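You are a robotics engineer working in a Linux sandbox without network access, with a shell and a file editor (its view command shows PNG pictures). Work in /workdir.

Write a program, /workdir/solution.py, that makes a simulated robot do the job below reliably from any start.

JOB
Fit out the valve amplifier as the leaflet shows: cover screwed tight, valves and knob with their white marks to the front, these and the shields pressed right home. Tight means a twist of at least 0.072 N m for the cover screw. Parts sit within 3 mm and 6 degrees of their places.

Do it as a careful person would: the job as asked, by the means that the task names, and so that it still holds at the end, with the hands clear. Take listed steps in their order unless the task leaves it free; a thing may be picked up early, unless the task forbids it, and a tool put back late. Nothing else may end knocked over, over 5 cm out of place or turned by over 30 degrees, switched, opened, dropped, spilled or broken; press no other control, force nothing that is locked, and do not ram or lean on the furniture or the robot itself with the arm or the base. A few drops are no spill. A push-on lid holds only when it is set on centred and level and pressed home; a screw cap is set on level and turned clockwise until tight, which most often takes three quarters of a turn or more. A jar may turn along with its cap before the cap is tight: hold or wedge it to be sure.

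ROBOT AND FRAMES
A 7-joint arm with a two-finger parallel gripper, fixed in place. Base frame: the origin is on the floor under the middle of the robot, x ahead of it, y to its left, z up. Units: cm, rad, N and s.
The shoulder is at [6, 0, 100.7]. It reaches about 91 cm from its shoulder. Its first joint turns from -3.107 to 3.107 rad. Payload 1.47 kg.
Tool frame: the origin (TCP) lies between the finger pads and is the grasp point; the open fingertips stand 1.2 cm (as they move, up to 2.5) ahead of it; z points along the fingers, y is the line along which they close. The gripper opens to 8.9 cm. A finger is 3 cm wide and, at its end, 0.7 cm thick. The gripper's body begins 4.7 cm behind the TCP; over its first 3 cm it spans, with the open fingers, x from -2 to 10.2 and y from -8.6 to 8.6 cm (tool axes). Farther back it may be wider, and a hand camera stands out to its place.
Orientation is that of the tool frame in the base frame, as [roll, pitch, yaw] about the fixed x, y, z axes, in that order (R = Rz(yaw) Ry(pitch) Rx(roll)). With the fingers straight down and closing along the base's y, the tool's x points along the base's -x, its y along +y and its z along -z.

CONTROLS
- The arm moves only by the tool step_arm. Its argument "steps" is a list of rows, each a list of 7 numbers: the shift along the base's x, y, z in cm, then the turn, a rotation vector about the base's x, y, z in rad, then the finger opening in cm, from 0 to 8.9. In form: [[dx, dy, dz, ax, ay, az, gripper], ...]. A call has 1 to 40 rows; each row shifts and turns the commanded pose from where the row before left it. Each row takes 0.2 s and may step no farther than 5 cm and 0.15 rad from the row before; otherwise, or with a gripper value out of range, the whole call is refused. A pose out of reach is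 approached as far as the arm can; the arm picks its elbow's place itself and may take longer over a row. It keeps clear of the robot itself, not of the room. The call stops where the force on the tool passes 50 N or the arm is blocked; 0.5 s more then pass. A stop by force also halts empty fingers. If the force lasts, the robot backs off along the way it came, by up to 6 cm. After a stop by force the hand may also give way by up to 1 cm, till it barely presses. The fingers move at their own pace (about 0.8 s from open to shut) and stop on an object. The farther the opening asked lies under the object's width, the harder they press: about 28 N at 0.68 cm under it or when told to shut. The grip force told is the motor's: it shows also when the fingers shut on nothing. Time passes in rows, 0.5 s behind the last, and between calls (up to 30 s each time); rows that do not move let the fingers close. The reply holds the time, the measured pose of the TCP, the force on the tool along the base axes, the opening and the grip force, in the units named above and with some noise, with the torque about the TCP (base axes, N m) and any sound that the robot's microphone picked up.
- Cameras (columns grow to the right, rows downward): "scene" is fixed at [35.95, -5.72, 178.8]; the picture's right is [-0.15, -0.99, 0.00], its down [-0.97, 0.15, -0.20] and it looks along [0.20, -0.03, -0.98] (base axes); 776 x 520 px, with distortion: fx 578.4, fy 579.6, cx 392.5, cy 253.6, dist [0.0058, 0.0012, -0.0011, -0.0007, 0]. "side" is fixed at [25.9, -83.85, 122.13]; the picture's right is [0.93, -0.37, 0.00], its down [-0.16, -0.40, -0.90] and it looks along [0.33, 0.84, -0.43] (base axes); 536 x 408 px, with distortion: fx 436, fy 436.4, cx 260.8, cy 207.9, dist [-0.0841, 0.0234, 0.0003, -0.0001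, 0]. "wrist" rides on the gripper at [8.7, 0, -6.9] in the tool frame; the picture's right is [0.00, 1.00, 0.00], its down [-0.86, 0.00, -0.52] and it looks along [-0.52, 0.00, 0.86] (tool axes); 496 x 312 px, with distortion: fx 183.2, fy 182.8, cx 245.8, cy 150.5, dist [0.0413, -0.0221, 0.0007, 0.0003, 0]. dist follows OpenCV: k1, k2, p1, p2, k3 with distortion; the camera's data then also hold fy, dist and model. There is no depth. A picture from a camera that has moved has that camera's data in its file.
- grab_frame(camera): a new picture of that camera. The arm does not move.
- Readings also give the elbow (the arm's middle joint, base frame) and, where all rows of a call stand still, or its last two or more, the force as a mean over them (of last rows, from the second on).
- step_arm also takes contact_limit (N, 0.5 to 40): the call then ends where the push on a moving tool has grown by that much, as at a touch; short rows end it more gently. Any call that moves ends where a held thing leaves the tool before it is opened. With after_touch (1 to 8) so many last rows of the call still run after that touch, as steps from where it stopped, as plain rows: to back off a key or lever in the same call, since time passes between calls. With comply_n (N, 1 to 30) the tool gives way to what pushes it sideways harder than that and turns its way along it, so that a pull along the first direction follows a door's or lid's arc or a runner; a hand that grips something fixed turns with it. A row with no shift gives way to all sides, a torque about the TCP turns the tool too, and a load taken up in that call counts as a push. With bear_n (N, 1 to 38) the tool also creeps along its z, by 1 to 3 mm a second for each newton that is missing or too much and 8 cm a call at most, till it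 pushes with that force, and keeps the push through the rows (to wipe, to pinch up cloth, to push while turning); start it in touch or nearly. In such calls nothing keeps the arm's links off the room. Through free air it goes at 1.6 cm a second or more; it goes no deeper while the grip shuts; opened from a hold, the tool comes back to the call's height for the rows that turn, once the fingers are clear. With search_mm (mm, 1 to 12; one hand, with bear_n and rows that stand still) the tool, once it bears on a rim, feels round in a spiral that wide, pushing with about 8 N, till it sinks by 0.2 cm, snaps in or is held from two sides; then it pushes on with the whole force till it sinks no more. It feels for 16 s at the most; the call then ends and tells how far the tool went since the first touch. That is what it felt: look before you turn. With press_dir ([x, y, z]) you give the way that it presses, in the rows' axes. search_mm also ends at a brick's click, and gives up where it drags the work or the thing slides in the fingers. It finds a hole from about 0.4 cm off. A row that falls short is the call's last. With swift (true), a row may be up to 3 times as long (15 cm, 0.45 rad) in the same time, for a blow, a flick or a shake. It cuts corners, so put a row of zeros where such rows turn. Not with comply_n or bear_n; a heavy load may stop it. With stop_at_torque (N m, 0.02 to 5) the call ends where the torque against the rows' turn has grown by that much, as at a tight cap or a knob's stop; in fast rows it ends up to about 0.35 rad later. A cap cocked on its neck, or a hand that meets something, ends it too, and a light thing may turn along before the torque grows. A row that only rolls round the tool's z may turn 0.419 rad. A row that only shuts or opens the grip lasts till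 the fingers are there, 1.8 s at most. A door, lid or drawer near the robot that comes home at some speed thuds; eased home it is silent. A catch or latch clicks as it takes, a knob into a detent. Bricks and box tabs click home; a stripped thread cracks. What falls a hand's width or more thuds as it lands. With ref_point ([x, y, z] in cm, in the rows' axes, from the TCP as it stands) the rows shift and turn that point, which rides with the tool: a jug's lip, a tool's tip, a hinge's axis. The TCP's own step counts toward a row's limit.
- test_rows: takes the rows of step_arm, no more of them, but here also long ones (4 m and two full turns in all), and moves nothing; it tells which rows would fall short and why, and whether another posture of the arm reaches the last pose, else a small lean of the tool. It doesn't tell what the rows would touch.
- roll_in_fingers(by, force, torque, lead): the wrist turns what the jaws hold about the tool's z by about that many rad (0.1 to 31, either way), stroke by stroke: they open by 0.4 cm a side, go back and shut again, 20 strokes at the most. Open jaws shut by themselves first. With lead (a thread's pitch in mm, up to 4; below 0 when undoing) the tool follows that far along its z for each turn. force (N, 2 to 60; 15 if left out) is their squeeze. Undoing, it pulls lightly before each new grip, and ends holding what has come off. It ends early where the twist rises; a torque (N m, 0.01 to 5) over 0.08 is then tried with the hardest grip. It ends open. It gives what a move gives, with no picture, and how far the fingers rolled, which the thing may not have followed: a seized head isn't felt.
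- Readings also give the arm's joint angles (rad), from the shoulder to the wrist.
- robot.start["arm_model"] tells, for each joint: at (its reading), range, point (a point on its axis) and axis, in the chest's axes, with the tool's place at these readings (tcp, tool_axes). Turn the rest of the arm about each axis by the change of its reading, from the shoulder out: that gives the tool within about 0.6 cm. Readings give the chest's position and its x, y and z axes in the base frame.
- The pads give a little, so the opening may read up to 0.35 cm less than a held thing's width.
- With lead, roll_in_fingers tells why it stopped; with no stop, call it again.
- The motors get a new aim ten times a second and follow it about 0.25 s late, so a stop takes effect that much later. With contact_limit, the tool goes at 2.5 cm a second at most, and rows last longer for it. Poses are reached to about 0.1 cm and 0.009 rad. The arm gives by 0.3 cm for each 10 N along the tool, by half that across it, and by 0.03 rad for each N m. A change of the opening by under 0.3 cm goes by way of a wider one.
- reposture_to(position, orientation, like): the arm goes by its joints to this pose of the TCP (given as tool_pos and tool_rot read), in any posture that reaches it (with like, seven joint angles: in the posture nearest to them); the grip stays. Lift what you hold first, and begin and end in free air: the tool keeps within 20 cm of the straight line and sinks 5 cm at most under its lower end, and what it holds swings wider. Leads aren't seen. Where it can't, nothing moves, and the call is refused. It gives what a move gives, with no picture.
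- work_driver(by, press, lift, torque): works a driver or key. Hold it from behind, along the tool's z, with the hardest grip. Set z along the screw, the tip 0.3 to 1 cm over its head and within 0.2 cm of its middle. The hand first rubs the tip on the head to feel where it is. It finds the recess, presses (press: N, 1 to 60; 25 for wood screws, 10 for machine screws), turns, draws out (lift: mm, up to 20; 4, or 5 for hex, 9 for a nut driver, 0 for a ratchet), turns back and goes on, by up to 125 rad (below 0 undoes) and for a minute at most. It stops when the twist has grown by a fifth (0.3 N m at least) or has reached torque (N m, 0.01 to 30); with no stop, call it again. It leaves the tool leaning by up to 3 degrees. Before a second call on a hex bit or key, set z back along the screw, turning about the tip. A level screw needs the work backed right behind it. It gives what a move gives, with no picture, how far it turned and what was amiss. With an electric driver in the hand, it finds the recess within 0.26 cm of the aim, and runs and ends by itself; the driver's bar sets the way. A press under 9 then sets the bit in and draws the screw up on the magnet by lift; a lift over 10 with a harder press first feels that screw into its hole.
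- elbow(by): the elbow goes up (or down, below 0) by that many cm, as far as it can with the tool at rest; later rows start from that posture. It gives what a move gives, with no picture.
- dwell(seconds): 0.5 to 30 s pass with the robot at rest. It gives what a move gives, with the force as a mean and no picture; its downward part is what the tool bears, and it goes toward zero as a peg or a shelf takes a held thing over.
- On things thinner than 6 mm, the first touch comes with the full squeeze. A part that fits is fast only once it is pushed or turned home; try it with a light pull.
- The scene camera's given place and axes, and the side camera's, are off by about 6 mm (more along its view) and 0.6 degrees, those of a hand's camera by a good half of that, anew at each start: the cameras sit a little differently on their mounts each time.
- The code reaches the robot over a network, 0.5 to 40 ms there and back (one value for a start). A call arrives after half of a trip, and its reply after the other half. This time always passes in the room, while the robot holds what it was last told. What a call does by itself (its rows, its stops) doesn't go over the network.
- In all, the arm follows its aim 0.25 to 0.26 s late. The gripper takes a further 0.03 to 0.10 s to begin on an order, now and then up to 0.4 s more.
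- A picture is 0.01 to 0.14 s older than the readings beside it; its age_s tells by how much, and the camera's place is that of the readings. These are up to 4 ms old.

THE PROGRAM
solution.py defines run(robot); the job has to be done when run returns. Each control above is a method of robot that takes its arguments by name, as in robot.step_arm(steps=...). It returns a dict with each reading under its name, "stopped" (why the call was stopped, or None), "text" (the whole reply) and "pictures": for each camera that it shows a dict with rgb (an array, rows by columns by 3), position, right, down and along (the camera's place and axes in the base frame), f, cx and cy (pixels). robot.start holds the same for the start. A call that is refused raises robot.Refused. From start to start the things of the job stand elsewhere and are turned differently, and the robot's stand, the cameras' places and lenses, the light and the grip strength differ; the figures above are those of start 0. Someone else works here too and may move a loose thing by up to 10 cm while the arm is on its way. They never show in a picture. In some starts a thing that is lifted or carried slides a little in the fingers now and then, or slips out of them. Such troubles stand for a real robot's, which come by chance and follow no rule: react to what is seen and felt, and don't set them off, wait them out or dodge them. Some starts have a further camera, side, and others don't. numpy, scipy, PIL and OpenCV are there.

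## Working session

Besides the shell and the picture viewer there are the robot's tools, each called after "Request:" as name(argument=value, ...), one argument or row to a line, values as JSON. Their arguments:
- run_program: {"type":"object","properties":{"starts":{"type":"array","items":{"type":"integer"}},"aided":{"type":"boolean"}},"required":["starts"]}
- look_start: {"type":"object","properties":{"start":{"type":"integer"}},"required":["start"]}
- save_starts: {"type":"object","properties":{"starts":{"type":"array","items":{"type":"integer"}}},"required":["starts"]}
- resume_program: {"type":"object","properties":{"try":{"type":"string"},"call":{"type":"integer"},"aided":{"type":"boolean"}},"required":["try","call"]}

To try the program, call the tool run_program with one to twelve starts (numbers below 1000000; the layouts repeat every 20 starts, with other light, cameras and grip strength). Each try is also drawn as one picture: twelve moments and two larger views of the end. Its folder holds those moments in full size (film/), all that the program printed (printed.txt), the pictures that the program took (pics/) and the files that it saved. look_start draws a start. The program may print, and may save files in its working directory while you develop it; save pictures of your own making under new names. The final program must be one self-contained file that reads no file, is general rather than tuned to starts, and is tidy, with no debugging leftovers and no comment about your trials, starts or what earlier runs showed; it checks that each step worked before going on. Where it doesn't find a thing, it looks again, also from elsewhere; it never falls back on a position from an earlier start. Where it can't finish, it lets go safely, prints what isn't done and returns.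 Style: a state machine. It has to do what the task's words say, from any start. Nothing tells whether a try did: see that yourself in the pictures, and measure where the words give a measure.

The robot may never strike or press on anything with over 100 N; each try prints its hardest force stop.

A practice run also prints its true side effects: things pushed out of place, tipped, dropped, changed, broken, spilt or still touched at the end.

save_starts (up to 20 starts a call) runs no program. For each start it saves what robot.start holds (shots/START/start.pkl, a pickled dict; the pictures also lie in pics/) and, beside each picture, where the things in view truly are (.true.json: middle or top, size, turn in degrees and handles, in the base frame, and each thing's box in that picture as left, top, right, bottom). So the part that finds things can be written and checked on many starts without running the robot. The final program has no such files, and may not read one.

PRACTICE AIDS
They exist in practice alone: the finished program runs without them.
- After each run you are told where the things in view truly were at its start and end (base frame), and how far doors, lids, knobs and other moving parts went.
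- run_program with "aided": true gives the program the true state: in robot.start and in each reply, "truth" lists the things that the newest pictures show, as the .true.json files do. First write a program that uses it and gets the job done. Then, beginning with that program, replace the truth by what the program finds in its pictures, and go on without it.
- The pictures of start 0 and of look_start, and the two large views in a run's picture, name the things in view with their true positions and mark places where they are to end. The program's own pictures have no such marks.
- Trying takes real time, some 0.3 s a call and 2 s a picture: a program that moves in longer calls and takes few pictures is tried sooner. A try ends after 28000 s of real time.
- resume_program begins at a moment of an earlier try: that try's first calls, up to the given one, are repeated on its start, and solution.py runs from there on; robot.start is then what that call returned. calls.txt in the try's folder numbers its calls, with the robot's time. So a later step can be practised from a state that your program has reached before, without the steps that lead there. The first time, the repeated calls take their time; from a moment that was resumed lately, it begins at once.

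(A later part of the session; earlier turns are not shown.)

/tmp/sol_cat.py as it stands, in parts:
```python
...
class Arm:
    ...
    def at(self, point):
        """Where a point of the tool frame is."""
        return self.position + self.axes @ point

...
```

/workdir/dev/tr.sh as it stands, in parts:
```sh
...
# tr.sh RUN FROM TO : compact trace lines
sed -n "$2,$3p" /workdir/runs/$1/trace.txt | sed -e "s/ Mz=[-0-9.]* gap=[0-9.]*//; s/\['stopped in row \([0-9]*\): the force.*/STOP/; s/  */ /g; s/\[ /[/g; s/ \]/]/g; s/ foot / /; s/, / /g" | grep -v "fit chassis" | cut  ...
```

Request:
run_program(
  starts=[0,1,2,4,5,6,7,9],
  aided=true,
)

```text
start 0: the program ran to its end; ended at 875 s after 810 calls; force stops 0; side effects: none; picture: runs/034_start0/film.png
truly, at the start (base frame, cm): amplifier chassis middle [53.8, -8.0, 78.5], turned -90.0 degrees; transformer cover middle [52.6, -36.4, 75.6], turned -88.0 degrees; cover screw middle [62.6, -36.9, 75.6], turned 164.0 degrees; cover screw middle [61.6, -40.3, 75.6], turned 164.0 degrees; volume knob middle [52.9, -27.6, 73.9], turned -50.0 degrees; rectifier valve middle [65.8, 16.9, 79.5], turned -141.0 degrees; driver valve middle [53.3, 23.3, 78.6], turned 159.0 degrees; driver valve middle [57.8, 16.3, 78.6], turned -126.0 degrees; power valve middle [61.3, 23.8, 80.4], turned 144.0 degrees; power valve middle [69.3, 24.3, 80.4], turned -161.0 degrees; valve shield middle [44.2, -31.2, 77.1], turned 180.0 degrees; valve shield middle [45.7, -41.5, 77.1], turned 179.0 degrees; cross screwdriver middle [45.0, 36.0, 74.5], turned -90.0 degrees; electric cross screwdriver middle [62.7, 38.5, 88.9], turned -90.0 degrees; woofer screw middle [52.3, 33.1, 75.6], turned 180.0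 degrees; woofer screw middle [52.3, 36.7, 75.6], turned 180.0 degrees
truly, at the end (base frame, cm): amplifier chassis middle [53.8, -8.0, 78.5], turned -90.0 degrees; transformer cover middle [52.6, -36.4, 75.6], turned -88.0 degrees; cover screw middle [62.6, -36.9, 75.6], turned 164.0 degrees; cover screw middle [61.6, -40.3, 75.6], turned 164.0 degrees; volume knob middle [52.9, -27.6, 73.9], turned -50.0 degrees; rectifier valve middle [53.6, -8.0, 82.8], turned 180.0 degrees; driver valve middle [47.8, -1.2, 81.9], turned 180.0 degrees; driver valve middle [57.8, 16.3, 78.6], turned -126.0 degrees; power valve middle [53.4, -19.8, 83.7], turned 180.0 degrees; power valve middle [69.3, 24.3, 80.4], turned -161.0 degrees; valve shield middle [44.2, -31.2, 77.1], turned 180.0 degrees; valve shield middle [45.7, -41.5, 77.1], turned 179.0 degrees
truly, parts that move: way bar (green end pushed in: it drives in; red: o slides from -5 (shut) to 5 (open) mm: 5 at the start, 5 to 5 on the way, 5 at the end; electric cross screwdriver shaft turns from 0 (shut) to 360 (open) degrees: -0 at the start, -0 to -0 on the way, -0 at the end
rectifier best [ 0.12 -0.08  1.43] face 0.05 entered True snapped True
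left driver valve best [-0.01  0.08  0.75] face 0.06 entered True snapped True
right power valve best [-0.15 -0.1   0.33] face 0.01 entered True snapped True
The amplifier is fitted out.

start 1: the program ran to its end; ended at 870 s after 797 calls; force stops 0; side effects: none; picture: runs/034_start1/film.png
truly, at the start (base frame, cm): amplifier chassis middle [43.8, 2.0, 78.5], turned -90.0 degrees; transformer cover middle [45.4, -25.3, 75.6], turned -81.0 degrees; cover screw middle [55.7, -26.3, 75.6], turned -175.0 degrees; cover screw middle [56.1, -29.9, 75.6], turned -175.0 degrees; volume knob middle [55.1, -17.1, 73.9], turned -27.0 degrees; rectifier valve middle [50.3, 23.2, 79.5], turned -147.0 degrees; driver valve middle [38.5, 30.7, 78.6], turned 153.0 degrees; driver valve middle [42.3, 23.4, 78.6], turned -132.0 degrees; power valve middle [46.5, 30.5, 80.4], turned 138.0 degrees; power valve middle [54.5, 30.2, 80.4], turned -167.0 degrees; valve shield middle [35.5, -17.4, 77.1], turned 31.0 degrees; valve shield middle [37.1, -24.8, 77.1], turned 152.0 degrees; valve rack middle [46.4, 26.9, 74.3], turned -92.0 degrees; cross screwdriver middle [61.3, 9.8, 74.5], turned -86.0 degrees
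truly, at the end (base frame, cm): amplifier chassis middle [43.8, 2.0, 78.5], turned -90.0 degrees; transformer cover middle [45.4, -25.3, 75.6], turned -81.0 degrees; cover screw middle [55.7, -26.3, 75.6], turned -175.0 degrees; cover screw middle [56.1, -29.9, 75.6], turned -175.0 degrees; volume knob middle [55.1, -17.1, 73.9], turned -27.0 degrees; rectifier valve middle [43.6, 2.0, 82.9], turned 180.0 degrees; driver valve middle [37.8, 8.8, 81.9], turned 180.0 degrees; driver valve middle [42.3, 23.4, 78.6], turned -132.0 degrees; power valve middle [43.4, -9.8, 83.7], turned -180.0 degrees; power valve middle [54.5, 30.2, 80.4], turned -167.0 degrees; valve shield middle [35.5, -17.4, 77.1], turned 31.0 degrees; valve shield middle [37.1, -24.8, 77.1], turned 152.0 degrees; valve rack middle [46.4, 26.9, 74.3], turned -92.0 degrees; woofer screw middle [42.3, 43.1, 75.6], turned 180.0 degrees; cross screwdriver middle [35.0, 46.0, 74.5], turned -90.0 degrees; electric cross screwdriver middle [52.7, 48.5, 88.9], turned -90.0 degrees
truly, parts that move: way bar (green end pushed in: it drives in; red: o slides from -5 (shut) to 5 (open) mm: 5 at the start, 5 to 5 on the way, 5 at the end; electric cross screwdriver shaft turns from 0 (shut) to 360 (open) degrees: -0 at the start, -0 to -0 on the way, -0 at the end
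rectifier best [ 0.06 -0.04  0.95] face 0.14 entered True snapped True
left driver valve best [ 0.01 -0.08 -2.9 ] face 0.09 entered True snapped True
right power valve best [-0.05  0.    1.  ] face 0.03 entered True snapped True
The amplifier is fitted out.

start 2: the program ran to its end; ended at 1114 s after 1020 calls; force stops 0; side effects: triode power is still touched; picture: runs/034_start2/film.png
truly, at the start (base frame, cm): amplifier chassis middle [63.8, 7.0, 78.5], turned -90.0 degrees; transformer cover middle [65.7, -20.1, 75.6], turned -88.0 degrees; cover screw middle [74.9, -19.0, 75.6], turned -180.0 degrees; cover screw middle [74.9, -22.6, 75.6], turned -180.0 degrees; volume knob middle [82.0, -7.8, 73.9], turned -10.0 degrees; rectifier valve middle [67.1, 27.9, 79.5], turned -137.0 degrees; driver valve middle [54.2, 33.4, 78.6], turned 163.0 degrees; driver valve middle [59.1, 26.9, 78.6], turned -122.0 degrees; power valve middle [62.1, 34.5, 80.4], turned 148.0 degrees; power valve middle [70.0, 35.6, 80.4], turned -157.0 degrees; valve shield middle [56.0, -14.8, 77.1], turned 48.0 degrees; valve shield middle [54.3, -25.4, 77.1], turned -154.0 degrees; electric cross screwdriver middle [83.5, -17.8, 88.9], turned -86.0 degrees
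truly, at the end (base frame, cm): amplifier chassis middle [63.8, 7.0, 78.5], turned -90.0 degrees; transformer cover middle [65.7, -20.1, 75.6], turned -88.0 degrees; cover screw middle [74.9, -19.0, 75.6], turned -180.0 degrees; cover screw middle [74.9, -22.6, 75.6], turned -180.0 degrees; volume knob middle [82.0, -7.8, 73.9], turned -10.0 degrees; rectifier valve middle [63.6, 7.0, 82.9], turned 180.0 degrees; driver valve middle [57.8, 13.8, 81.9], turned 180.0 degrees; driver valve middle [59.1, 26.9, 78.6], turned -122.0 degrees; power valve middle [63.5, -4.7, 85.1], turned -180.0 degrees; power valve middle [70.0, 35.6, 80.4], turned -157.0 degrees; valve shield middle [56.0, -14.8, 77.1], turned 48.0 degrees; valve shield middle [54.3, -25.4, 77.1], turned -154.0 degrees; way bar (green end pushed in: it drives in; red: o middle [83.0, -17.8, 83.8], slid to 0.5 (shut -0.5, open 0.5); electric cross screwdriver middle [83.5, -17.8, 88.9], turned -86.0 degrees; cover screw block middle [74.9, -20.8, 74.2], turned -90.0 degrees; electric cross screwdriver shaft middle [83.6, -17.8, 78.5], turned to -0.0 degrees (shut 0.0, open 360.0)
truly, parts that move: way bar (green end pushed in: it drives in; red: o slides from -5 (shut) to 5 (open) mm: 5 at the start, 5 to 5 on the way, 5 at the end; electric cross screwdriver shaft turns from 0 (shut) to 360 (open) degrees: -0 at the start, -0 to -0 on the way, -0 at the end
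rectifier best [ 0.21 -0.05  4.  ] face 0.28 entered True snapped True
left driver valve best [0.04 0.   0.54] face 0.23 entered True snapped False
press_top: the left driver valve does not snap home
left driver valve best [ 0.07  0.02 -1.42] face 0.10 entered True snapped True
right power valve best [-0.28 -0.09  2.08] face -0.11 entered False snapped False
The amplifier is fitted out.

start 4: the program ran to its end; ended at 862 s after 774 calls; force stops 0; side effects: none; picture: runs/034_start4/film.png
truly, at the start (base frame, cm): amplifier chassis middle [58.8, -8.0, 78.5], turned -90.0 degrees; transformer cover middle [59.8, -32.1, 75.6], turned -100.0 degrees; cover screw middle [70.2, -38.6, 75.6], turned -171.0 degrees; cover screw middle [70.8, -42.2, 75.6], turned -171.0 degrees; volume knob middle [69.3, -26.8, 73.9], turned -95.0 degrees; rectifier valve middle [63.7, 14.5, 79.5], turned -145.0 degrees; driver valve middle [51.6, 21.6, 78.6], turned 155.0 degrees; driver valve middle [55.7, 14.4, 78.6], turned -130.0 degrees; power valve middle [59.6, 21.6, 80.4], turned 140.0 degrees; power valve middle [67.6, 21.7, 80.4], turned -165.0 degrees; valve shield middle [52.0, -30.0, 77.1], turned -5.0 degrees; valve shield middle [50.8, -42.1, 77.1], turned 171.0 degrees; electric cross screwdriver middle [79.5, -32.9, 88.9], turned -73.0 degrees; way bar (green end pushed in: it drives in; red: o middle [79.1, -33.0, 83.8], slid to 0.5 (shut -0.5, open 0.5)
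truly, at the end (base frame, cm): amplifier chassis middle [58.8, -8.0, 78.5], turned -90.0 degrees; transformer cover middle [59.8, -32.1, 75.6], turned -100.0 degrees; cover screw middle [70.2, -38.6, 75.6], turned -171.0 degrees; cover screw middle [70.8, -42.2, 75.6], turned -171.0 degrees; volume knob middle [69.3, -26.8, 73.9], turned -95.0 degrees; rectifier valve middle [58.6, -8.0, 82.9], turned 180.0 degrees; driver valve middle [52.8, -1.2, 81.8], turned -180.0 degrees; driver valve middle [55.7, 14.4, 78.6], turned -130.0 degrees; power valve middle [58.3, -19.9, 83.8], turned 180.0 degrees; power valve middle [67.6, 21.7, 80.4], turned -165.0 degrees; valve shield middle [52.0, -30.0, 77.1], turned -5.0 degrees; valve shield middle [50.8, -42.1, 77.1], turned 171.0 degrees
truly, parts that move: way bar (green end pushed in: it drives in; red: o slides from -5 (shut) to 5 (open) mm: 5 at the start, 5 to 5 on the way, 5 at the end; electric cross screwdriver shaft turns from 0 (shut) to 360 (open) degrees: -0 at the start, -0 to -0 on the way, -0 at the end
rectifier best [ 0.06 -0.08  1.  ] face 0.15 entered True snapped True
left driver valve best [-0.04  0.05 -2.  ] face -0.07 entered True snapped True
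right power valve best [ 0.06 -0.    1.95] face -0.16 entered True snapped False
The amplifier is fitted out.

start 5: the program ran to its end; ended at 807 s after 712 calls; force stops 0; side effects: none; picture: runs/034_start5/film.png
truly, at the start (base frame, cm): amplifier chassis middle [53.8, -3.0, 78.5], turned -90.0 degrees; transformer cover middle [53.1, -28.0, 75.6], turned -96.0 degrees; cover screw middle [64.7, -29.8, 75.6], turned 171.0 degrees; cover screw middle [64.1, -33.4, 75.6], turned 171.0 degrees; volume knob middle [73.3, -17.8, 73.9], turned 21.0 degrees; rectifier valve middle [63.1, 19.9, 79.5], turned -144.0 degrees; driver valve middle [51.0, 26.8, 78.6], turned 156.0 degrees; driver valve middle [55.1, 19.7, 78.6], turned -129.0 degrees; power valve middle [59.0, 27.0, 80.4], turned 141.0 degrees; power valve middle [67.0, 27.1, 80.4], turned -164.0 degrees; valve shield middle [44.0, -24.0, 77.1], turned 176.0 degrees; valve shield middle [45.4, -31.5, 77.1], turned -159.0 degrees; electric cross screwdriver middle [62.7, 43.5, 88.9], turned -90.0 degrees; woofer screw middle [52.3, 38.1, 75.6], turned 180.0 degrees; way bar (green end pushed in: it drives in; red: o middle [62.2, 43.5, 83.8], slid to 0.5 (shut -0.5, open 0.5); woofer screw middle [52.3, 41.7, 75.6], turned -180.0 degrees
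truly, at the end (base frame, cm): amplifier chassis middle [53.8, -3.0, 78.5], turned -90.0 degrees; transformer cover middle [53.1, -28.0, 75.6], turned -96.0 degrees; cover screw middle [64.7, -29.8, 75.6], turned 171.0 degrees; cover screw middle [64.1, -33.4, 75.6], turned 171.0 degrees; volume knob middle [73.3, -17.8, 73.9], turned 21.0 degrees; rectifier valve middle [53.6, -3.0, 82.8], turned 180.0 degrees; driver valve middle [47.8, 3.8, 81.9], turned 180.0 degrees; driver valve middle [55.1, 19.7, 78.6], turned -129.0 degrees; power valve middle [53.4, -14.8, 83.7], turned 180.0 degrees; power valve middle [67.0, 27.1, 80.4], turned -164.0 degrees; valve shield middle [44.0, -24.0, 77.1], turned 176.0 degrees; valve shield middle [45.4, -31.5, 77.1], turned -159.0 degrees
truly, parts that move: way bar (green end pushed in: it drives in; red: o slides from -5 (shut) to 5 (open) mm: 5 at the start, 5 to 5 on the way, 5 at the end; electric cross screwdriver shaft turns from 0 (shut) to 360 (open) degrees: -0 at the start, -0 to -0 on the way, -0 at the end
rectifier best [0.21 0.04 1.35] face 0.11 entered True snapped True
left driver valve best [ 0.02  0.09 -2.17] face 0.08 entered True snapped True
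right power valve best [-0.03  0.06  1.19] face -0.01 entered True snapped True
The amplifier is fitted out.

start 6: the program ran to its end; ended at 858 s after 756 calls; force stops 0; side effects: none; picture: runs/034_start6/film.png
truly, at the start (base frame, cm): amplifier chassis middle [43.8, -13.0, 78.5], turned -90.0 degrees; transformer cover middle [45.8, -41.2, 75.6], turned -89.0 degrees; cover screw middle [58.2, -42.0, 75.6], turned -163.0 degrees; cover screw middle [59.2, -45.4, 75.6], turned -163.0 degrees; volume knob middle [48.2, -31.8, 73.9], turned -14.0 degrees; rectifier valve middle [55.8, 9.2, 79.5], turned -146.0 degrees; driver valve middle [44.0, 16.7, 78.6], turned 154.0 degrees; driver valve middle [47.8, 9.4, 78.6], turned -131.0 degrees; power valve middle [51.9, 16.5, 80.4], turned 139.0 degrees; power valve middle [59.9, 16.2, 80.4], turned -166.0 degrees; valve shield middle [37.6, -32.9, 77.1], turned -167.0 degrees; valve shield middle [35.2, -44.7, 77.1], turned 155.0 degrees; electric cross screwdriver middle [52.7, 33.5, 88.9], turned -90.0 degrees; way bar (green end pushed in: it drives in; red: o middle [52.2, 33.5, 83.8], slid to 0.5 (shut -0.5, open 0.5); woofer screw middle [42.3, 28.1, 75.6], turned 180.0 degrees; valve rack middle [51.9, 12.9, 74.3], turned -91.0 degrees
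truly, at the end (base frame, cm): amplifier chassis middle [43.8, -13.0, 78.5], turned -90.0 degrees; transformer cover middle [45.8, -41.2, 75.6], turned -89.0 degrees; cover screw middle [58.2, -42.0, 75.6], turned -163.0 degrees; cover screw middle [59.2, -45.4, 75.6], turned -163.0 degrees; volume knob middle [48.2, -31.8, 73.9], turned -14.0 degrees; rectifier valve middle [43.6, -13.0, 82.8], turned 180.0 degrees; driver valve middle [37.8, -6.2, 81.9], turned 180.0 degrees; driver valve middle [47.8, 9.4, 78.6], turned -131.0 degrees; power valve middle [43.4, -24.8, 83.8], turned -180.0 degrees; power valve middle [59.9, 16.2, 80.4], turned -166.0 degrees; valve shield middle [37.6, -32.9, 77.1], turned -167.0 degrees; valve shield middle [35.2, -44.7, 77.1], turned 155.0 degrees; electric cross screwdriver middle [52.7, 33.5, 88.9], turned -90.0 degrees; woofer screw middle [42.3, 28.1, 75.6], turned 180.0 degrees; way bar (green end pushed in: it drives in; red: o middle [52.2, 33.5, 83.8], slid to 0.5 (shut -0.5, open 0.5); cross screwdriver middle [35.0, 31.0, 74.5], turned -90.0 degrees
truly, parts that move: way bar (green end pushed in: it drives in; red: o slides from -5 (shut) to 5 (open) mm: 5 at the start, 5 to 5 on the way, 5 at the end; electric cross screwdriver shaft turns from 0 (shut) to 360 (open) degrees: -0 at the start, -0 to -0 on the way, -0 at the end
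rectifier best [0.17 0.02 1.47] face 0.15 entered True snapped True
left driver valve best [0.18 0.   0.  ] face 0.12 entered True snapped True
right power valve best [-0.11 -0.06  0.35] face -0.09 entered True snapped True
The amplifier is fitted out.

start 7: the program ran to its end; ended at 847 s after 731 calls; force stops 0; side effects: none; picture: runs/034_start7/film.png
truly, at the start (base frame, cm): amplifier chassis middle [65.7, -2.4, 78.5], turned -80.0 degrees; transformer cover middle [65.5, -32.1, 75.6], turned -107.0 degrees; cover screw middle [73.7, -29.8, 75.6], turned -176.0 degrees; cover screw middle [73.9, -33.4, 75.6], turned -176.0 degrees; volume knob middle [66.2, -22.7, 73.9], turned -55.0 degrees; rectifier valve middle [69.4, 18.7, 79.5], turned -147.0 degrees; driver valve middle [57.6, 26.2, 78.6], turned 153.0 degrees; driver valve middle [61.4, 18.9, 78.6], turned -132.0 degrees; power valve middle [65.6, 26.0, 80.4], turned 138.0 degrees; power valve middle [73.6, 25.7, 80.4], turned -167.0 degrees; valve shield middle [56.5, -26.0, 77.1], turned 180.0 degrees; valve shield middle [55.9, -33.5, 77.1], turned 152.0 degrees; cross screwdriver middle [55.0, 41.0, 74.5], turned -90.0 degrees; woofer screw middle [62.3, 38.1, 75.6], turned 180.0 degrees; woofer screw middle [62.3, 41.7, 75.6], turned 180.0 degrees; woofer screw block middle [62.3, 43.5, 74.2], turned -90.0 degrees
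truly, at the end (base frame, cm): amplifier chassis middle [65.7, -2.4, 78.5], turned -80.0 degrees; transformer cover middle [65.5, -32.1, 75.6], turned -107.0 degrees; cover screw middle [73.7, -29.8, 75.6], turned -176.0 degrees; cover screw middle [73.9, -33.4, 75.6], turned -176.0 degrees; volume knob middle [66.2, -22.7, 73.9], turned -55.0 degrees; rectifier valve middle [65.5, -2.5, 82.9], turned -170.0 degrees; driver valve middle [58.5, 3.2, 81.8], turned -170.0 degrees; driver valve middle [61.4, 18.9, 78.6], turned -132.0 degrees; power valve middle [67.5, -14.1, 83.8], turned -170.0 degrees; power valve middle [73.6, 25.7, 80.4], turned -167.0 degrees; valve shield middle [56.5, -26.0, 77.1], turned 180.0 degrees; valve shield middle [55.9, -33.5, 77.1], turned 152.0 degrees
truly, parts that move: way bar (green end pushed in: it drives in; red: o slides from -5 (shut) to 5 (open) mm: 5 at the start, 5 to 5 on the way, 5 at the end; electric cross screwdriver shaft turns from 0 (shut) to 360 (open) degrees: -0 at the start, -0 to -0 on the way, -0 at the end
rectifier best [0.09 0.01 0.22] face 0.10 entered True snapped True
left driver valve best [0.   0.04 0.99] face -0.01 entered True snapped True
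right power valve best [-0.06 -0.07  2.07] face 0.02 entered True snapped True
The amplifier is fitted out.

start 9: the program ran to its end; ended at 917 s after 843 calls; force stops 1, the hardest at 50 N; side effects: none; picture: runs/034_start9/film.png
truly, at the start (base frame, cm): amplifier chassis middle [60.1, -6.9, 78.5], turned -87.0 degrees; transformer cover middle [59.4, -35.6, 75.6], turned -85.0 degrees; cover screw middle [70.0, -39.8, 75.6], turned -158.0 degrees; volume knob middle [69.4, -29.6, 73.9], turned -43.0 degrees; rectifier valve middle [69.8, 13.4, 79.5], turned -142.0 degrees; driver valve middle [57.4, 19.9, 78.6], turned 158.0 degrees; driver valve middle [61.8, 12.9, 78.6], turned -127.0 degrees; power valve middle [65.3, 20.3, 80.4], turned 143.0 degrees; power valve middle [73.3, 20.8, 80.4], turned -162.0 degrees; valve shield middle [50.9, -28.0, 77.1], turned 163.0 degrees; valve shield middle [51.2, -39.1, 77.1], turned 122.0 degrees
truly, at the end (base frame, cm): amplifier chassis middle [60.1, -6.9, 78.5], turned -87.0 degrees; transformer cover middle [59.4, -35.6, 75.6], turned -85.0 degrees; cover screw middle [70.0, -39.8, 75.6], turned -158.0 degrees; volume knob middle [69.4, -29.6, 73.9], turned -43.0 degrees; rectifier valve middle [59.9, -6.9, 82.8], turned -177.0 degrees; driver valve middle [53.7, -0.5, 81.9], turned -177.0 degrees; driver valve middle [61.8, 12.9, 78.6], turned -127.0 degrees; power valve middle [60.4, -18.7, 83.8], turned -177.0 degrees; power valve middle [73.3, 20.8, 80.4], turned -162.0 degrees; valve shield middle [50.9, -28.0, 77.1], turned 163.0 degrees; valve shield middle [51.2, -39.1, 77.1], turned 122.0 degrees
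truly, parts that move: way bar (green end pushed in: it drives in; red: o slides from -5 (shut) to 5 (open) mm: 5 at the start, 5 to 5 on the way, 5 at the end; electric cross screwdriver shaft turns from 0 (shut) to 360 (open) degrees: -0 at the start, -0 to -0 on the way, -0 at the end
rectifier best [-0.01  0.02  1.68] face 0.14 entered True snapped False
left driver valve best [-0.03  0.12  2.  ] face 0.03 entered True snapped True
right power valve best [-0.14  0.    0.41] face 0.07 entered True snapped True
The amplifier is fitted out.
```

```bash
cd /workdir; cat > dev/pk2.py <<'EOF'
import sys,re
for run in sys.argv[1:]:
    out=''; tag=None
    for l in open(f'/workdir/runs/{run}/trace.txt'):
        if ' probe ' in l: print(out); out=''; print(run[4:],l.strip(),'|',last,'|',hold); tag=None
        elif 'in hand' in l: last=re.sub(' +',' ',l[l.index('err'):].strip())
        elif l.startswith('   hold'): hold=l[l.index('lean'):].strip()
        elif l.startswith('   PK'):
            w=l.split(); t=w[1]; at=w[w.index('at')+1:w.index('at')+4]; d=float(w[w.index('depth')+1])
            if t=='face': continue
            if t!=tag:
                if out: print(out)
                out=f'   {t}:'; tag=t; 
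            out+=f" ({at[0]},{at[1]},{at[2]}){d*100:3.0f}" if t=='fin' else f" {at['xyt'.index(t)]}:{d*100:2.0f}"
    print(out)
EOF
python3 dev/pk2.py 034_start{0,1,2,4,5,6} | grep -v '^$'; grep -h -A1 mount runs/034_*/trace.txt | grep -v '^--'
```

```text
start0 #23 t=66.2 probe rectifier | err [-0.06 0. 0.06] yaw 0.4 tilt 0 | lean -0.7 spin -23.2
   x: -0.00: 3 -0.08: 1 +0.05:11 -0.22:-2 +0.17:19 -0.29: 1 +0.46:-1
   y: +0.01:28 -0.02:12 +0.06:13 -0.19: 1 +0.16: 3 -0.36:-1 +0.29:-2
   t: -6.1:11 -4.1: 3 -1.8:18 +0.3:12 +1.5:27 +4.2: 2 +6.2: 9
   x: +0.14:30 +0.18:34 +0.23:10 +0.28: 5 +0.40: 0
   fin: (-0.03,-0.13,+1.4)  1
start0 #300 t=351.7 probe left driver valve | err [ 0.05 0.02 -0. ] yaw -1.7 tilt 0 | lean -7.6 spin 29.6
   x: +0.00:11 -0.07: 7 +0.09: 8 -0.16:-3 +0.24:-0 -0.26:-2 +0.38:-1
   y: +0.00:10 +0.02:13 +0.02:22 -0.20:-1 +0.21:-0 -0.24:-4 +0.29:-0
   t: -6.1: 2 -4.0: 8 -2.0:10 -0.0:12 +2.0:14 +4.0: 6 +6.0:-0
   x: -0.11:-0 +0.04:17 +0.01:18 +0.19:-0 +0.07: 9
   fin: (+0.03,+0.02,+0.7) 15
start0 #554 t=615.1 probe right power valve | err [ 0.06 0.02 -0.02] yaw 0.7 tilt 0 | lean 0.1 spin -20.1
   x: +0.01:15 -0.05:26 +0.02:14 -0.19: 9 +0.12: 4 -0.21: 7 +0.21: 3
   y: -0.08:14 +0.02:13 +0.14: 3 -0.12:10 +0.12: 8 -0.05:12 +0.22: 4
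   t: -6.1:13 -3.8:15 -2.3:20 -0.0:25 +2.0:24 +3.9: 1 +6.3:12
   x: -0.16:22 -0.18:25 -0.14:28 +0.06: 2 +0.08: 3
   fin: (-0.14,+0.00,+0.9) 29
start1 #19 t=61.7 probe rectifier | err [-0.07 -0.04 0.1 ] yaw 0.4 tilt 0 | lean 0.0 spin -40.7
   x: -0.04: 1 -0.05: 5 +0.05:38 -0.14: 2 +0.11:20 -0.29: 1 +0.28: 3
   y: +0.01:35 +0.02:35 +0.05:14 -0.06:14 +0.13: 4 -0.11: 3 +0.08:14
   t: -6.3: 1 -4.0:12 -1.9:20 +0.0: 8 +2.1:17 +4.0:18 +6.0: 9
   x: -0.00:11 +0.05:34 +0.09:13 +0.12:23 +0.22:10
   fin: (+0.04,-0.03,+0.8) 14
start1 #269 t=331.0 probe left driver valve | err [ 0.01 -0.03 0.16] yaw -1.8 tilt 0 | lean -0.2 spin 21.2
   x: -0.00:13 -0.20: 2 +0.02:21 -0.10: 0 +0.05: 9 -0.22:-1 +0.28:-1
   y: -0.05:23 -0.05: 8 +0.08: 3 -0.14: 7 +0.20:-2 -0.33:-1 +0.25:-2
   t: -5.9: 9 -4.0:18 -1.9:13 +0.1: 6 +2.1:12 +3.9: 2 +6.1:-1
   x: +0.03:20 +0.01:24 +0.07:11 +0.29:-1 +0.21: 1
   fin: (+0.02,-0.09,-2.8) 16
start1 #555 t=622.6 probe right power valve | err [ 0.04 -0. 0.08] yaw 1.0 tilt 1 | lean 0.6 spin -20.5
   x: -0.07:25 -0.06:26 +0.20: 1 -0.11:14 +0.22:-1 -0.28: 7 +0.29: 0
   y: -0.20: 0 -0.00:25 +0.06:10 -0.30: 0 +0.19: 0 -0.24: 1 +0.19:-1
   t: -5.9: 8 -4.1: 6 -2.1:10 +0.0:26 +1.8:26 +3.9:14 +5.9:10
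   x: -0.18: 7 -0.16: 8 -0.09:36 +0.00: 9 +0.06: 7
   fin: (-0.06,+0.00,+1.0) 43
start2 #22 t=58.2 probe rectifier | err [-0.17 -0.11 0.21] yaw 3.0 tilt 1 | lean 0.9 spin -36.6
   x: +0.08:10 -0.12:-2 +0.06: 7 -0.22:-2 +0.21: 8 -0.29: 1 +0.19:11
   y: -0.14: 6 -0.12:17 +0.11:-1 -0.12:13 +0.21:-1 -0.17: 7 +0.28:-3
   t: -6.1: 5 -4.0: 3 -2.0:13 +0.1:17 +2.1:24 +4.1:40 +5.6:24
   x: +0.15:17 +0.13:13 +0.15:30 +0.17:34 +0.29:14
   fin: (+0.23,-0.03,+4.2) 41
start2 #271 t=328.1 probe left driver valve | err [-0.08 0.08 0.21] yaw -0.4 tilt 1 | lean 1.0 spin 21.4
   x: +0.03:39 -0.05:10 +0.04:33 -0.16:-0 +0.16: 9 -0.30:-1 +0.15: 7
   y: -0.12:10 -0.01:26 +0.08:13 -0.11:10 +0.20:-2 -0.22: 1 +0.21:-0
   t: -6.3: 4 -4.1:14 -1.8: 9 +0.0:24 +1.9:18 +3.9:10 +6.1: 6
   x: -0.07: 4 +0.04:24 +0.04:23 +0.05:23 +0.14: 9
   fin: (+0.03,+0.01,+0.3) 23
start2 #540 t=610.6 probe left driver valve | err [0.02 0.02 0.05] yaw -0.9 tilt 0 | lean 0.8 spin 22.0
   x: +0.02:24 +0.02:24 +0.02:25 -0.12: 2 +0.25:-2 -0.36: 2 +0.28:-0
   y: -0.00:22 -0.03:23 +0.04:11 -0.21:-1 +0.00:21 -0.22:-1 +0.25:-3
   t: -5.6: 8 -4.1:11 -1.8:25 +0.2:19 +2.2:11 +3.9: 8 +6.3: 4
   x: -0.06: 8 -0.09: 5 +0.03:23 +0.03:26 +0.03:26
   fin: (+0.07,+0.02,-1.3) 11
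start2 #793 t=882.1 probe right power valve | err [ 0.16 0.05 -0.19] yaw 2.0 tilt 0 | lean -0.5 spin -30.1
   x: +0.05: 2 -0.16:18 +0.11: 0 -0.14:18 +0.18:-1 -0.19:21 +0.35: 1
   y: -0.06:19 -0.04:19 +0.01:11 -0.05:21 +0.19: 2 -0.20: 6 +0.16:-0
   t: -5.9: 2 -3.9:10 -1.9: 7 -0.1:21 +1.9:25 +4.1:22 +5.9:14
   x: -0.28:37 -0.26:37 -0.22:33 -0.17:20 -0.05:14
   fin: (-0.38,-0.10,+1.8)  2
start4 #21 t=59.0 probe rectifier | err [-0.13 -0.01 0.07] yaw 1.3 tilt 0 | lean 0.5 spin -27.8
   x: +0.05:27 -0.12: 2 +0.05:26 -0.19: 1 +0.05:26 -0.39: 2 +0.32:-1
   y: -0.01:15 -0.03:26 +0.08:10 -0.01:25 +0.27: 3 -0.27: 1 +0.30:-1
   t: -6.1:11 -4.0: 8 -2.0:12 +0.0:26 +2.2:26 +4.2: 4 +6.1:12
   x: -0.13:-1 +0.13:46 +0.11:35 +0.11:28 +0.14:24
   fin: (+0.12,-0.01,+1.0) 38
start4 #246 t=313.1 probe left driver valve | err [ 0.09 -0.1 -0.17] yaw -1.9 tilt 1 | lean -8.2 spin 29.2
   x: +0.00:10 -0.09:10 +0.09: 2 -0.21:-1 +0.12:-1 -0.22:-2 +0.25:-3
   y: -0.19:-2 +0.05:18 +0.06:21 -0.19:-1 +0.07:10 -0.30:-3 +0.29:-2
   t: -5.8:11 -4.1: 6 -2.0:32 +0.3: 7 +1.8:14 +4.3:-2 +5.7: 1
   x: -0.04:24 -0.03: 7 -0.06:33 -0.04:31 +0.07: 2
   fin: (-0.05,+0.05,-1.9) 27
start4 #514 t=585.5 probe right power valve | err [ 0.14 0.05 -0.16] yaw 1.0 tilt 0 | lean -0.4 spin -20.0
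   x: -0.10:21 -0.01:20 +0.00:23 -0.11: 2 +0.24:-1 -0.27:-2 +0.40:-2
   y: -0.03:21 -0.02:22 -0.01:21 -0.16: 9 +0.03:10 -0.30:-1 +0.31:-3
   t: -6.0: 7 -4.1: 7 -2.3: 5 +0.5:22 +1.9:36 +4.2:11 +5.9:14
   x: -0.11: 9 +0.00:26 +0.01:38 +0.05:31 +0.11:36
   fin: (+0.19,-0.02,+1.6) 27
start5 #19 t=62.9 probe rectifier | err [-0.09 -0.1 0.19] yaw 1.0 tilt 0 | lean -6.5 spin -26.7
   x: +0.04:14 -0.10:-0 +0.10:21 -0.20:-0 +0.12:22 -0.30:-1 +0.12:23
   y: -0.06:12 +0.02:24 +0.03:24 -0.16: 5 +0.14: 9 -0.26:-2 +0.30:-0
   t: -6.3: 5 -3.9:13 -2.0:16 +0.3:24 +2.3:24 +3.8:19 +5.8:13
   x: +0.10:12 +0.13:15 +0.17:42 +0.19:26 +0.33: 8
   fin: (+0.20,+0.05,+1.5) 36
start5 #245 t=312.0 probe left driver valve | err [-0.05 0.06 0.17] yaw 0.3 tilt 1 | lean -6.7 spin 21.1
   x: -0.04:23 -0.10: 9 -0.01:15 -0.21:-1 +0.19: 1 -0.27:-1 +0.30:-0
   y: -0.10: 4 +0.03:15 +0.04:17 -0.15:-0 +0.06:17 -0.26: 0 +0.26: 1
   t: -5.7:10 -4.1:21 -2.0:33 +0.1:13 +2.1:10 +4.2: 3 +6.1: 4
   x: -0.01:29 -0.01:24 +0.01:37 -0.01:37 +0.00:26
   fin: (+0.02,+0.07,-2.3) 39
start5 #487 t=571.1 probe right power valve | err [0.01 0.06 0.1 ] yaw 0.4 tilt 0 | lean -0.0 spin -20.5
   x: -0.10:23 -0.13:24 +0.19: 3 -0.16:12 +0.21: 1 -0.28:11 +0.29:-1
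   y: +0.05:24 +0.12:12 +0.07:25 -0.08: 6 +0.07:25 -0.38:-0 +0.22: 5
   t: -6.1: 6 -3.9:14 -1.8:17 -0.1:25 +1.9:25 +3.9:17 +5.9:16
   x: -0.20:11 -0.12:32 -0.13:15 -0.03:12 -0.04:31
   fin: (-0.04,+0.06,+1.1) 29
start6 #22 t=64.3 probe rectifier | err [-0.01 0.02 0.14] yaw 1.4 tilt 1 | lean 0.8 spin -29.3
   x: +0.02:25 -0.13: 5 +0.09:23 -0.11: 3 +0.09:27 -0.29:-0 +0.27: 3
   y: +0.02:23 +0.02:28 +0.01:26 -0.09:13 +0.01:19 -0.21: 4 +0.19: 2
   t: -6.0:13 -3.7:14 -2.0:18 -0.1:23 +1.8:26 +3.9:21 +6.1:13
   x: -0.09: 4 +0.02:13 +0.10:20 +0.14:36 +0.10:19
   fin: (+0.13,+0.02,+1.5) 27
start6 #278 t=346.0 probe left driver valve | err [-0.04 0. 0.24] yaw 0.7 tilt 0 | lean 0.7 spin -9.6
   x: +0.01: 4 -0.16:-2 +0.05:21 -0.27:-2 +0.05:20 -0.25:-2 +0.40:-2
   y: -0.09: 4 +0.02:21 +0.15: 2 -0.17:-3 +0.27:-2 -0.35:-2 +0.24:-3
   t: -6.1:-4 -4.3: 4 -2.2:12 +0.2:21 +2.0: 7 +4.1: 7 +6.3:-0
   x: +0.04: 8 +0.02:12 +0.05:21 +0.06:21 +0.35:-1
   fin: (+0.14,+0.01,+0.4)  9
start6 #529 t=613.4 probe right power valve | err [ 0.17 0.01 -0.13] yaw -0.0 tilt 0 | lean -1.1 spin -10.1
   x: -0.06:19 -0.11:36 +0.09: 4 -0.24:11 +0.21: 2 -0.31: 7 +0.24: 3
   y: -0.00:28 -0.00:38 +0.17: 8 -0.00:31 +0.19: 8 -0.18: 4 +0.21: 3
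   t: -6.0:15 -4.1:15 -2.1:21 +0.1:35 +2.1:24 +4.0:16 +6.1:13
   x: -0.19:15 -0.14:27 -0.12:40 -0.09:24 +0.05: 7
   fin: (-0.16,+0.00,+0.3) 21
   mount [0.313, 0.171, -0.21, -0.001, -0.0, -0.001]
    chassis [53.8  -8.01 72.96] s=1.00 err [-0.   -0.01 -0.04] yaw -0.3 tilt 0
   mount [0.178, 0.2, 0.147, -0.002, -0.001, 0.0]
    chassis [43.77  1.96 73.  ] s=1.00 err [-0.03 -0.04  0.  ] yaw 0.0 tilt 0
   mount [-0.043, 0.048, 0.084, 0.001, -0.0, 0.0]
    chassis [63.83  6.9  72.95] s=1.00 err [ 0.03 -0.1  -0.05] yaw -0.3 tilt 0
   mount [-0.008, 0.288, -0.575, -0.001, 0.0, 0.0]
    chassis [58.81 -8.   72.93] s=1.00 err [ 0.01  0.   -0.07] yaw -0.2 tilt 0
   mount [0.008, -0.111, 0.088, -0.002, -0.002, -0.001]
    chassis [53.78 -2.98 73.1 ] s=1.00 err [-0.02  0.02  0.1 ] yaw -0.3 tilt 0
   mount [-0.189, -0.445, -0.059, -0.001, 0.002, 0.001]
    chassis [ 43.8  -13.02  73.02] s=1.00 err [-0.   -0.02  0.02] yaw -0.2 tilt 0
   mount [0.262, -0.179, 0.843, -0.001, 0.001, 0.001]
    chassis [65.65 -2.44 73.14] s=1.00 err [-0.05 -0.04  0.14] yaw 0.4 tilt 0
   mount [0.552, 0.157, -0.271, 0.001, 0.002, 0.001]
    chassis [60.07 -6.94 73.03] s=1.00 err [-0.03 -0.04  0.03] yaw -0.2 tilt 0
```

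```bash
cd /workdir; for r in 034_start0 034_start2; do n=$(grep -n "PK fin" runs/$r/trace.txt | cut -d: -f1); for k in $n; do sed -n "${k},$((k+40))p" runs/$r/trace.txt | awk '/PK fin/{print;next} /nudge/{print} /PIC/{exit}' | sed -e "s/gap=[0-9.]*//; s/  */ /g; s/\[ /[/g; s/ \]/]/g; s/ foot / /; s/, / /g; s/nudge //" | cut -c1-150 | awk 'NR<=14'; done; done | head -100
```

```text
 PK fin aim +0.12 -0.08 +1.4 before +0.13 -0.08 +1.4 at -0.03 -0.13 +1.4 depth +0.010 F [0.43 0.18 0.08] M [-0.03 0.04 -0.01]
 #259 [-0.05 0.15 0.04] [-0.68 -0.73 3.63] Mz=0.0 
 #260 [-0.03 0.13 0.03] [-2.41 -0.48 4.41] Mz=-0.03 
 #261 [0.04 0.08 0.03] [-3.39 -0.48 5.91] Mz=-0.02 
 #262 [0.04 0.09 0.03] [-1.01 -0.59 5.33] Mz=-0.02 
 #263 [0.02 0.11 0.01] [-1.31 -0.6 6.82] Mz=0.01 
 #264 [0.01 0.1 0.01] [-1.61 -0.63 6.49] Mz=0.03 
 #265 [0.02 0.1 0.01] [-2.04 -0.45 8.44] Mz=-0.01 
 #266 [0.02 0.1 0.01] [-2.17 0.09 8.41] Mz=-0.05 
 #267 [-0.1 -0.05 -0.39] [0.78 -1.58 2.77] Mz=-0.09 
 #268 [-0.08 -0.05 -0.62] [-1.62 -2.71 2.76] Mz=-0.06 
 #269 [-0.08 -0.05 -0.77] [-1.68 -2.71 2.45] Mz=0.0 
 #270 [-0.07 -0.03 -0.78] [-2.54 -2.64 3.8] Mz=-0.01 
 #271 [-0.02 -0.01 -0.86] [-2.69 -2.41 5.93] Mz=-0.06 
 PK fin aim -0.01 +0.08 +0.7 before -0.02 +0.06 +0.8 at +0.03 +0.02 +0.7 depth +0.150 F [-0.4 0.13 -0.23] M [-0.07 -0.02 0.0]
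 #515 [-0.04 -0.02 -0.12] [1.33 -0.99 1.26] Mz=0.01 
 #516 [-0.04 -0.01 -0.15] [0.68 -0.23 4.07] Mz=-0.13 
 #517 [-0.04 -0.02 -0.15] [0.29 -0.47 4.78] Mz=-0.14 
 #518 [-0.04 -0.02 -0.15] [0.16 -0.4 5.21] Mz=-0.14 
 #519 [-0.04 -0.02 -0.16] [-0.93 -0.04 7.07] Mz=-0.2 
 #520 [-0.04 -0.03 -0.16] [-2.16 1.48 8.84] Mz=-0.24 
 #521 [-0.03 -0.02 -0.16] [-2.12 -0.32 9.16] Mz=-0.19 
 #522 [-0.03 -0.03 -0.23] [-2.59 -0.24 10.38] Mz=-0.18 
 #523 [-0.04 -0.04 -0.25] [-1.07 -0.84 10.03] Mz=-0.2 
 #524 [-0.05 -0.03 -0.3] [-1.72 -0.31 10.34] Mz=-0.19 
 #525 [-0.03 -0.02 -0.41] [-2.75 0.13 11.13] Mz=-0.24 
 #526 [-0.04 -0.03 -0.66] [-1.0 -0.65 7.02] Mz=-0.26 
 #527 [-0.04 -0.03 -0.66] [-0.76 -0.53 7.05] Mz=-0.22 
 PK fin aim -0.15 -0.10 +0.3 before -0.15 -0.14 +0.2 at -0.14 +0.00 +0.9 depth +0.289 F [-0.93 2.27 -0.48] M [-0.18 -0.15 0.08]
 #783 [0.13 0.04 -0.28] [1.87 -2.1 1.26] Mz=0.06 
 #784 [0.1 0.04 -0.33] [0.51 -2.35 2.68] Mz=0.06 
 #785 [0.13 0.05 -0.43] [0.22 -2.41 3.56] Mz=0.07 
 #786 [0.13 0.04 -0.51] [0.75 -1.33 4.01] Mz=0.11 
 #787 [0.14 0.05 -0.53] [-0.21 -1.61 5.09] Mz=0.08 
 #788 [0.13 0.07 -0.77] [0.04 -2.3 3.24] Mz=0.1 
 #789 [0.12 0.07 -0.82] [0.01 -2.01 4.19] Mz=0.11 
 #790 [0.13 0.08 -0.82] [-0.6 -2.02 4.26] Mz=0.13 
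 #791 [0.14 0.06 -0.82] [-0.33 -1.15 5.84] Mz=0.13 
 #792 [0.14 0.06 -0.82] [-0.45 -1.63 5.11] Mz=0.15 
 #793 [0.13 0.03 -0.85] [1.03 -1.2 6.03] Mz=0.17 
 #794 [0.14 0.03 -0.85] [0.35 -0.77 7.41] Mz=0.2 
 #795 [0.14 0.03 -0.85] [0.16 -1.15 7.9] Mz=0.19 
 PK fin aim +0.21 -0.05 +4.0 before +0.21 -0.03 +4.2 at +0.23 -0.03 +4.2 depth +0.410 F [-0.44 0.31 -0.5] M [0.01 -0.05 0.01]
 #236 [-0.2 -0.1 -0.12] [-0.29 0.2 -0.22] Mz=0.02 
 #237 [-0.2 -0.1 -0.15] [-0.51 -0.63 2.4] Mz=0.0 
 #238 [-0.2 -0.09 -0.16] [-1.27 -0.37 3.04] Mz=0.01 
 #239 [-0.21 -0.07 -0.36] [-0.68 -0.37 3.8] Mz=0.02 
 #240 [-0.22 -0.09 -0.47] [0.61 -0.17 3.13] Mz=-0.02 
 #241 [-0.22 -0.07 -0.54] [0.13 -0.75 3.85] Mz=0.05 
 #242 [-0.22 -0.08 -0.58] [-1.38 -0.19 4.95] Mz=0.08 
 #243 [-0.23 -0.08 -0.62] [-0.68 0.35 5.86] Mz=0.03 
 #244 [-0.22 -0.07 -0.63] [-0.3 -0.04 5.98] Mz=0.05 
 #245 [-0.21 -0.07 -0.66] [-1.74 -1.28 7.53] Mz=0.07 
 #246 [-0.17 -0.06 -0.67] [-2.21 0.66 7.82] Mz=0.04 
 #247 [-0.18 -0.05 -0.68] [-0.95 -0.49 7.75] Mz=0.04 
 #248 [-0.16 -0.05 -0.71] [-2.07 0.59 9.15] Mz=0.01 
 PK fin aim +0.04 +0.00 +0.5 before +0.08 +0.00 +0.5 at +0.03 +0.01 +0.3 depth +0.228 F [1.18 1.2 0.64] M [-0.04 0.12 -0.05]
 #471 [-0.02 0. 0.01] [-3.02 -1.71 2.32] Mz=-0.1 
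 #472 [-0.03 -0. 0.01] [-2.76 -1.19 3.52] Mz=-0.12 
 #473 [-0.02 0.02 -0.03] [-3.45 -1.53 6.93] Mz=-0.15 
 #474 [-0.01 0.05 -0.07] [-3.64 -1.76 7.0] Mz=-0.11 
 #475 [-0.03 0.04 -0.13] [-4.18 -2.04 7.67] Mz=-0.12 
 #476 [-0.01 0.02 -0.19] [-4.32 -2.2 8.15] Mz=-0.14 
 #477 [-0.01 0.02 -0.19] [-4.25 -2.16 7.71] Mz=-0.15 
 #478 [0. 0.02 -0.22] [-4.41 -2.02 8.26] Mz=-0.18 
 #479 [0.02 0.03 -0.5] [-4.08 -2.11 6.23] Mz=-0.18 
 #480 [0.02 0.03 -0.5] [-4.3 -2.0 5.82] Mz=-0.2 
 #481 [-0.01 0.03 -0.57] [-2.69 -1.24 6.02] Mz=-0.24 
 #482 [-0.01 0.04 -0.57] [-3.74 -1.23 7.92] Mz=-0.26 
 #483 [-0.01 0.03 -0.56] [-4.96 -2.49 8.55] Mz=-0.27 
 PK fin aim +0.07 +0.02 -1.4 before +0.07 +0.02 -1.4 at +0.07 +0.02 -1.3 depth +0.108 F [-0.74 -1. 0.22] M [0.05 -0.07 0.03]
 #757 [-0.02 0.03 -0.12] [2.02 0.93 0.75] Mz=0.03 
 #758 [-0.02 0. -0.16] [2.38 1.11 3.11] Mz=0.02 
 #759 [-0.02 0.02 -0.25] [1.65 0.57 3.42] Mz=0.07 
 #760 [-0.04 0.02 -0.34] [0.74 0.6 3.61] Mz=0.09 
 #761 [-0.03 0.01 -0.38] [1.17 0.72 4.68] Mz=0.09 
 #762 [-0.03 0.01 -0.54] [1.9 0.19 3.12] Mz=0.1 
 #763 [-0.03 0.01 -0.59] [2.24 0.22 2.97] Mz=0.04 
 #764 [-0.04 0.01 -0.68] [1.66 -0.45 4.55] Mz=0.09 
 #765 [-0.04 0.01 -0.7] [1.21 0.39 5.43] Mz=0.11 
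 #766 [-0.03 0.01 -0.71] [2.67 0.24 4.72] Mz=0.07 
 #767 [-0.03 0.01 -0.78] [0.51 0.37 6.73] Mz=0.12 
 #768 [-0.03 0.01 -0.8] [1.75 0.13 6.5] Mz=0.12 
 #769 [-0.03 0.02 -0.83] [1.67 -0.05 8.18] Mz=0.11 
 PK fin aim -0.28 -0.09 +2.1 before -0.29 -0.12 +2.4 at -0.38 -0.10 +1.8 depth +0.019 F [0.16 -0.09 -0.28] M [-0.02 0.02 0.01]
 #1008 [0.29 0.27 -0.14] [-0.5 0.33 2.09] Mz=-0.02 
 #1009 [0.28 0.27 -0.14] [0.48 0.7 3.73] Mz=-0.01 
 #1010 [0.28 0.27 -0.14] [-0.91 0.98 5.34] Mz=0.01 
 #1011 [0.32 0.28 -0.14] [-1.64 0.65 7.21] Mz=0.01 
 #1012 [0.32 0.29 -0.14] [-1.38 1.11 7.14] Mz=0.02 
 #1013 [0.33 0.28 -0.15] [-1.12 0.99 8.67] Mz=0.01 
 #1014 [0.34 0.31 -0.15] [-1.58 1.07 10.18] Mz=0.0 
 #1015 [0.36 0.31 -0.15] [-0.49 1.08 11.19] Mz=0.02 
 #1016 [0.36 0.29 -0.15] [-0.62 0.87 12.53] Mz=0.01 
 #1017 [0.37 0.29 -0.15] [-0.89 1.14 12.35] Mz=-0.01 
 #1018 [0.36 0.31 -0.15] [-0.67 0.57 14.16] Mz=0.03 
 #1019 [0.37 0.3 -0.15] [-0.39 0.03 8.4] Mz=-0.01 
```

```bash
cd /workdir; python3 - <<'EOF'
import glob,re,numpy as np
np.set_printoptions(precision=3,suppress=True)
for f in sorted(glob.glob('runs/034_*/trace.txt')):
    A=[]
    for l in open(f):
        if l.startswith('   PK'):
            w=l.split(); g=lambda k:[float(v) for v in w[w.index(k)+1:w.index(k)+3]]
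            A.append(g('aim')+g('before')+g('at')+[float(w[w.index('depth')+1])])
    A=np.array(A); flat=A[:,6]<0.05
    print(f[5:16],'before-aim',(A[:,2:4]-A[:,:2]).std(0),'at-before mean',(A[flat,4:6]-A[flat,2:4]).mean(0),'sd',(A[flat,4:6]-A[flat,2:4]).std(0))
EOF
grep -A28 "probe right power" runs/034_start0/trace.txt | grep -v "^      #" | cut -c1-170
```

```text
034_start0/ before-aim [0.028 0.03 ] at-before mean [-0.011  0.016] sd [0.069 0.089]
034_start1/ before-aim [0.026 0.029] at-before mean [0.009 0.002] sd [0.084 0.069]
034_start2/ before-aim [0.027 0.027] at-before mean [-0.001  0.008] sd [0.057 0.053]
034_start4/ before-aim [0.025 0.027] at-before mean [-0.006 -0.008] sd [0.062 0.063]
034_start5/ before-aim [0.029 0.026] at-before mean [ 0.003 -0.02 ] sd [0.046 0.046]
034_start6/ before-aim [0.028 0.031] at-before mean [0.    0.012] sd [0.051 0.076]
034_start7/ before-aim [0.026 0.027] at-before mean [-0.007  0.029] sd [0.036 0.039]
034_start9/ before-aim [0.028 0.028] at-before mean [-0.     0.021] sd [0.089 0.065]
#554 t=615.1 probe right power valve
   PIC 558
   PK face aim +0.00 +0.50 +0.0 before -0.00 +0.49 -0.0 at -0.00 +0.43 -0.1 depth +0.291 F [ 0.03 -0.22 -0.03] M [0.02, 0.01, 0.0]
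   FACE 0.009
   PK x aim +0.00 +0.00 +0.0 before -0.01 +0.00 -0.0 at +0.01 -0.03 -0.0 depth +0.150 F [-1.41  0.42  0.02] M [0.0, -0.16, 0.0]
   PK x aim -0.10 +0.00 +0.0 before -0.10 +0.02 -0.0 at -0.05 +0.04 +0.1 depth +0.260 F [0.24 0.16 0.12] M [0.03, 0.0, 0.05]
   PK x aim +0.10 +0.00 +0.0 before +0.12 -0.00 -0.0 at +0.02 +0.01 +0.1 depth +0.140 F [-0.21 -0.2  -0.45] M [-0.02, -0.02, 0.04]
   PK x aim -0.20 +0.00 +0.0 before -0.17 -0.02 +0.1 at -0.19 +0.04 +0.1 depth +0.090 F [ 1.47 -0.83  0.45] M [0.02, 0.19, 0.03]
   PK x aim +0.20 +0.00 +0.0 before +0.19 +0.06 +0.0 at +0.12 -0.01 +0.0 depth +0.039 F [-0.1  -0.05 -0.14] M [-0.03, -0.02, 0.0]
   PK x aim -0.30 +0.00 +0.0 before -0.33 -0.02 +0.1 at -0.21 -0.06 +0.1 depth +0.070 F [0.34 0.1  0.14] M [-0.02, 0.0, -0.03]
   PK x aim +0.30 +0.00 +0.0 before +0.26 +0.00 +0.1 at +0.21 +0.07 +0.1 depth +0.029 F [-0.39  0.32  0.06] M [-0.01, 0.04, 0.0]
   PIC 610
   PK y aim -0.10 -0.08 +0.0 before -0.13 -0.10 +0.1 at -0.13 -0.08 +0.1 depth +0.140 F [0.99 0.82 0.27] M [-0.1, 0.04, -0.03]
   PK y aim -0.10 +0.00 +0.0 before -0.12 -0.00 -0.2 at -0.11 +0.02 -0.2 depth +0.130 F [-0.21  0.1  -0.69] M [-0.01, -0.01, -0.04]
   PK y aim -0.10 +0.08 +0.0 before -0.11 +0.04 +0.2 at -0.20 +0.14 +0.2 depth +0.030 F [ 0.41 -0.38 -0.39] M [0.0, 0.04, -0.02]
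   PK y aim -0.10 -0.16 +0.0 before -0.11 -0.22 -0.3 at -0.09 -0.12 -0.3 depth +0.099 F [0.56 2.2  0.47] M [-0.2, -0.01, 0.03]
```

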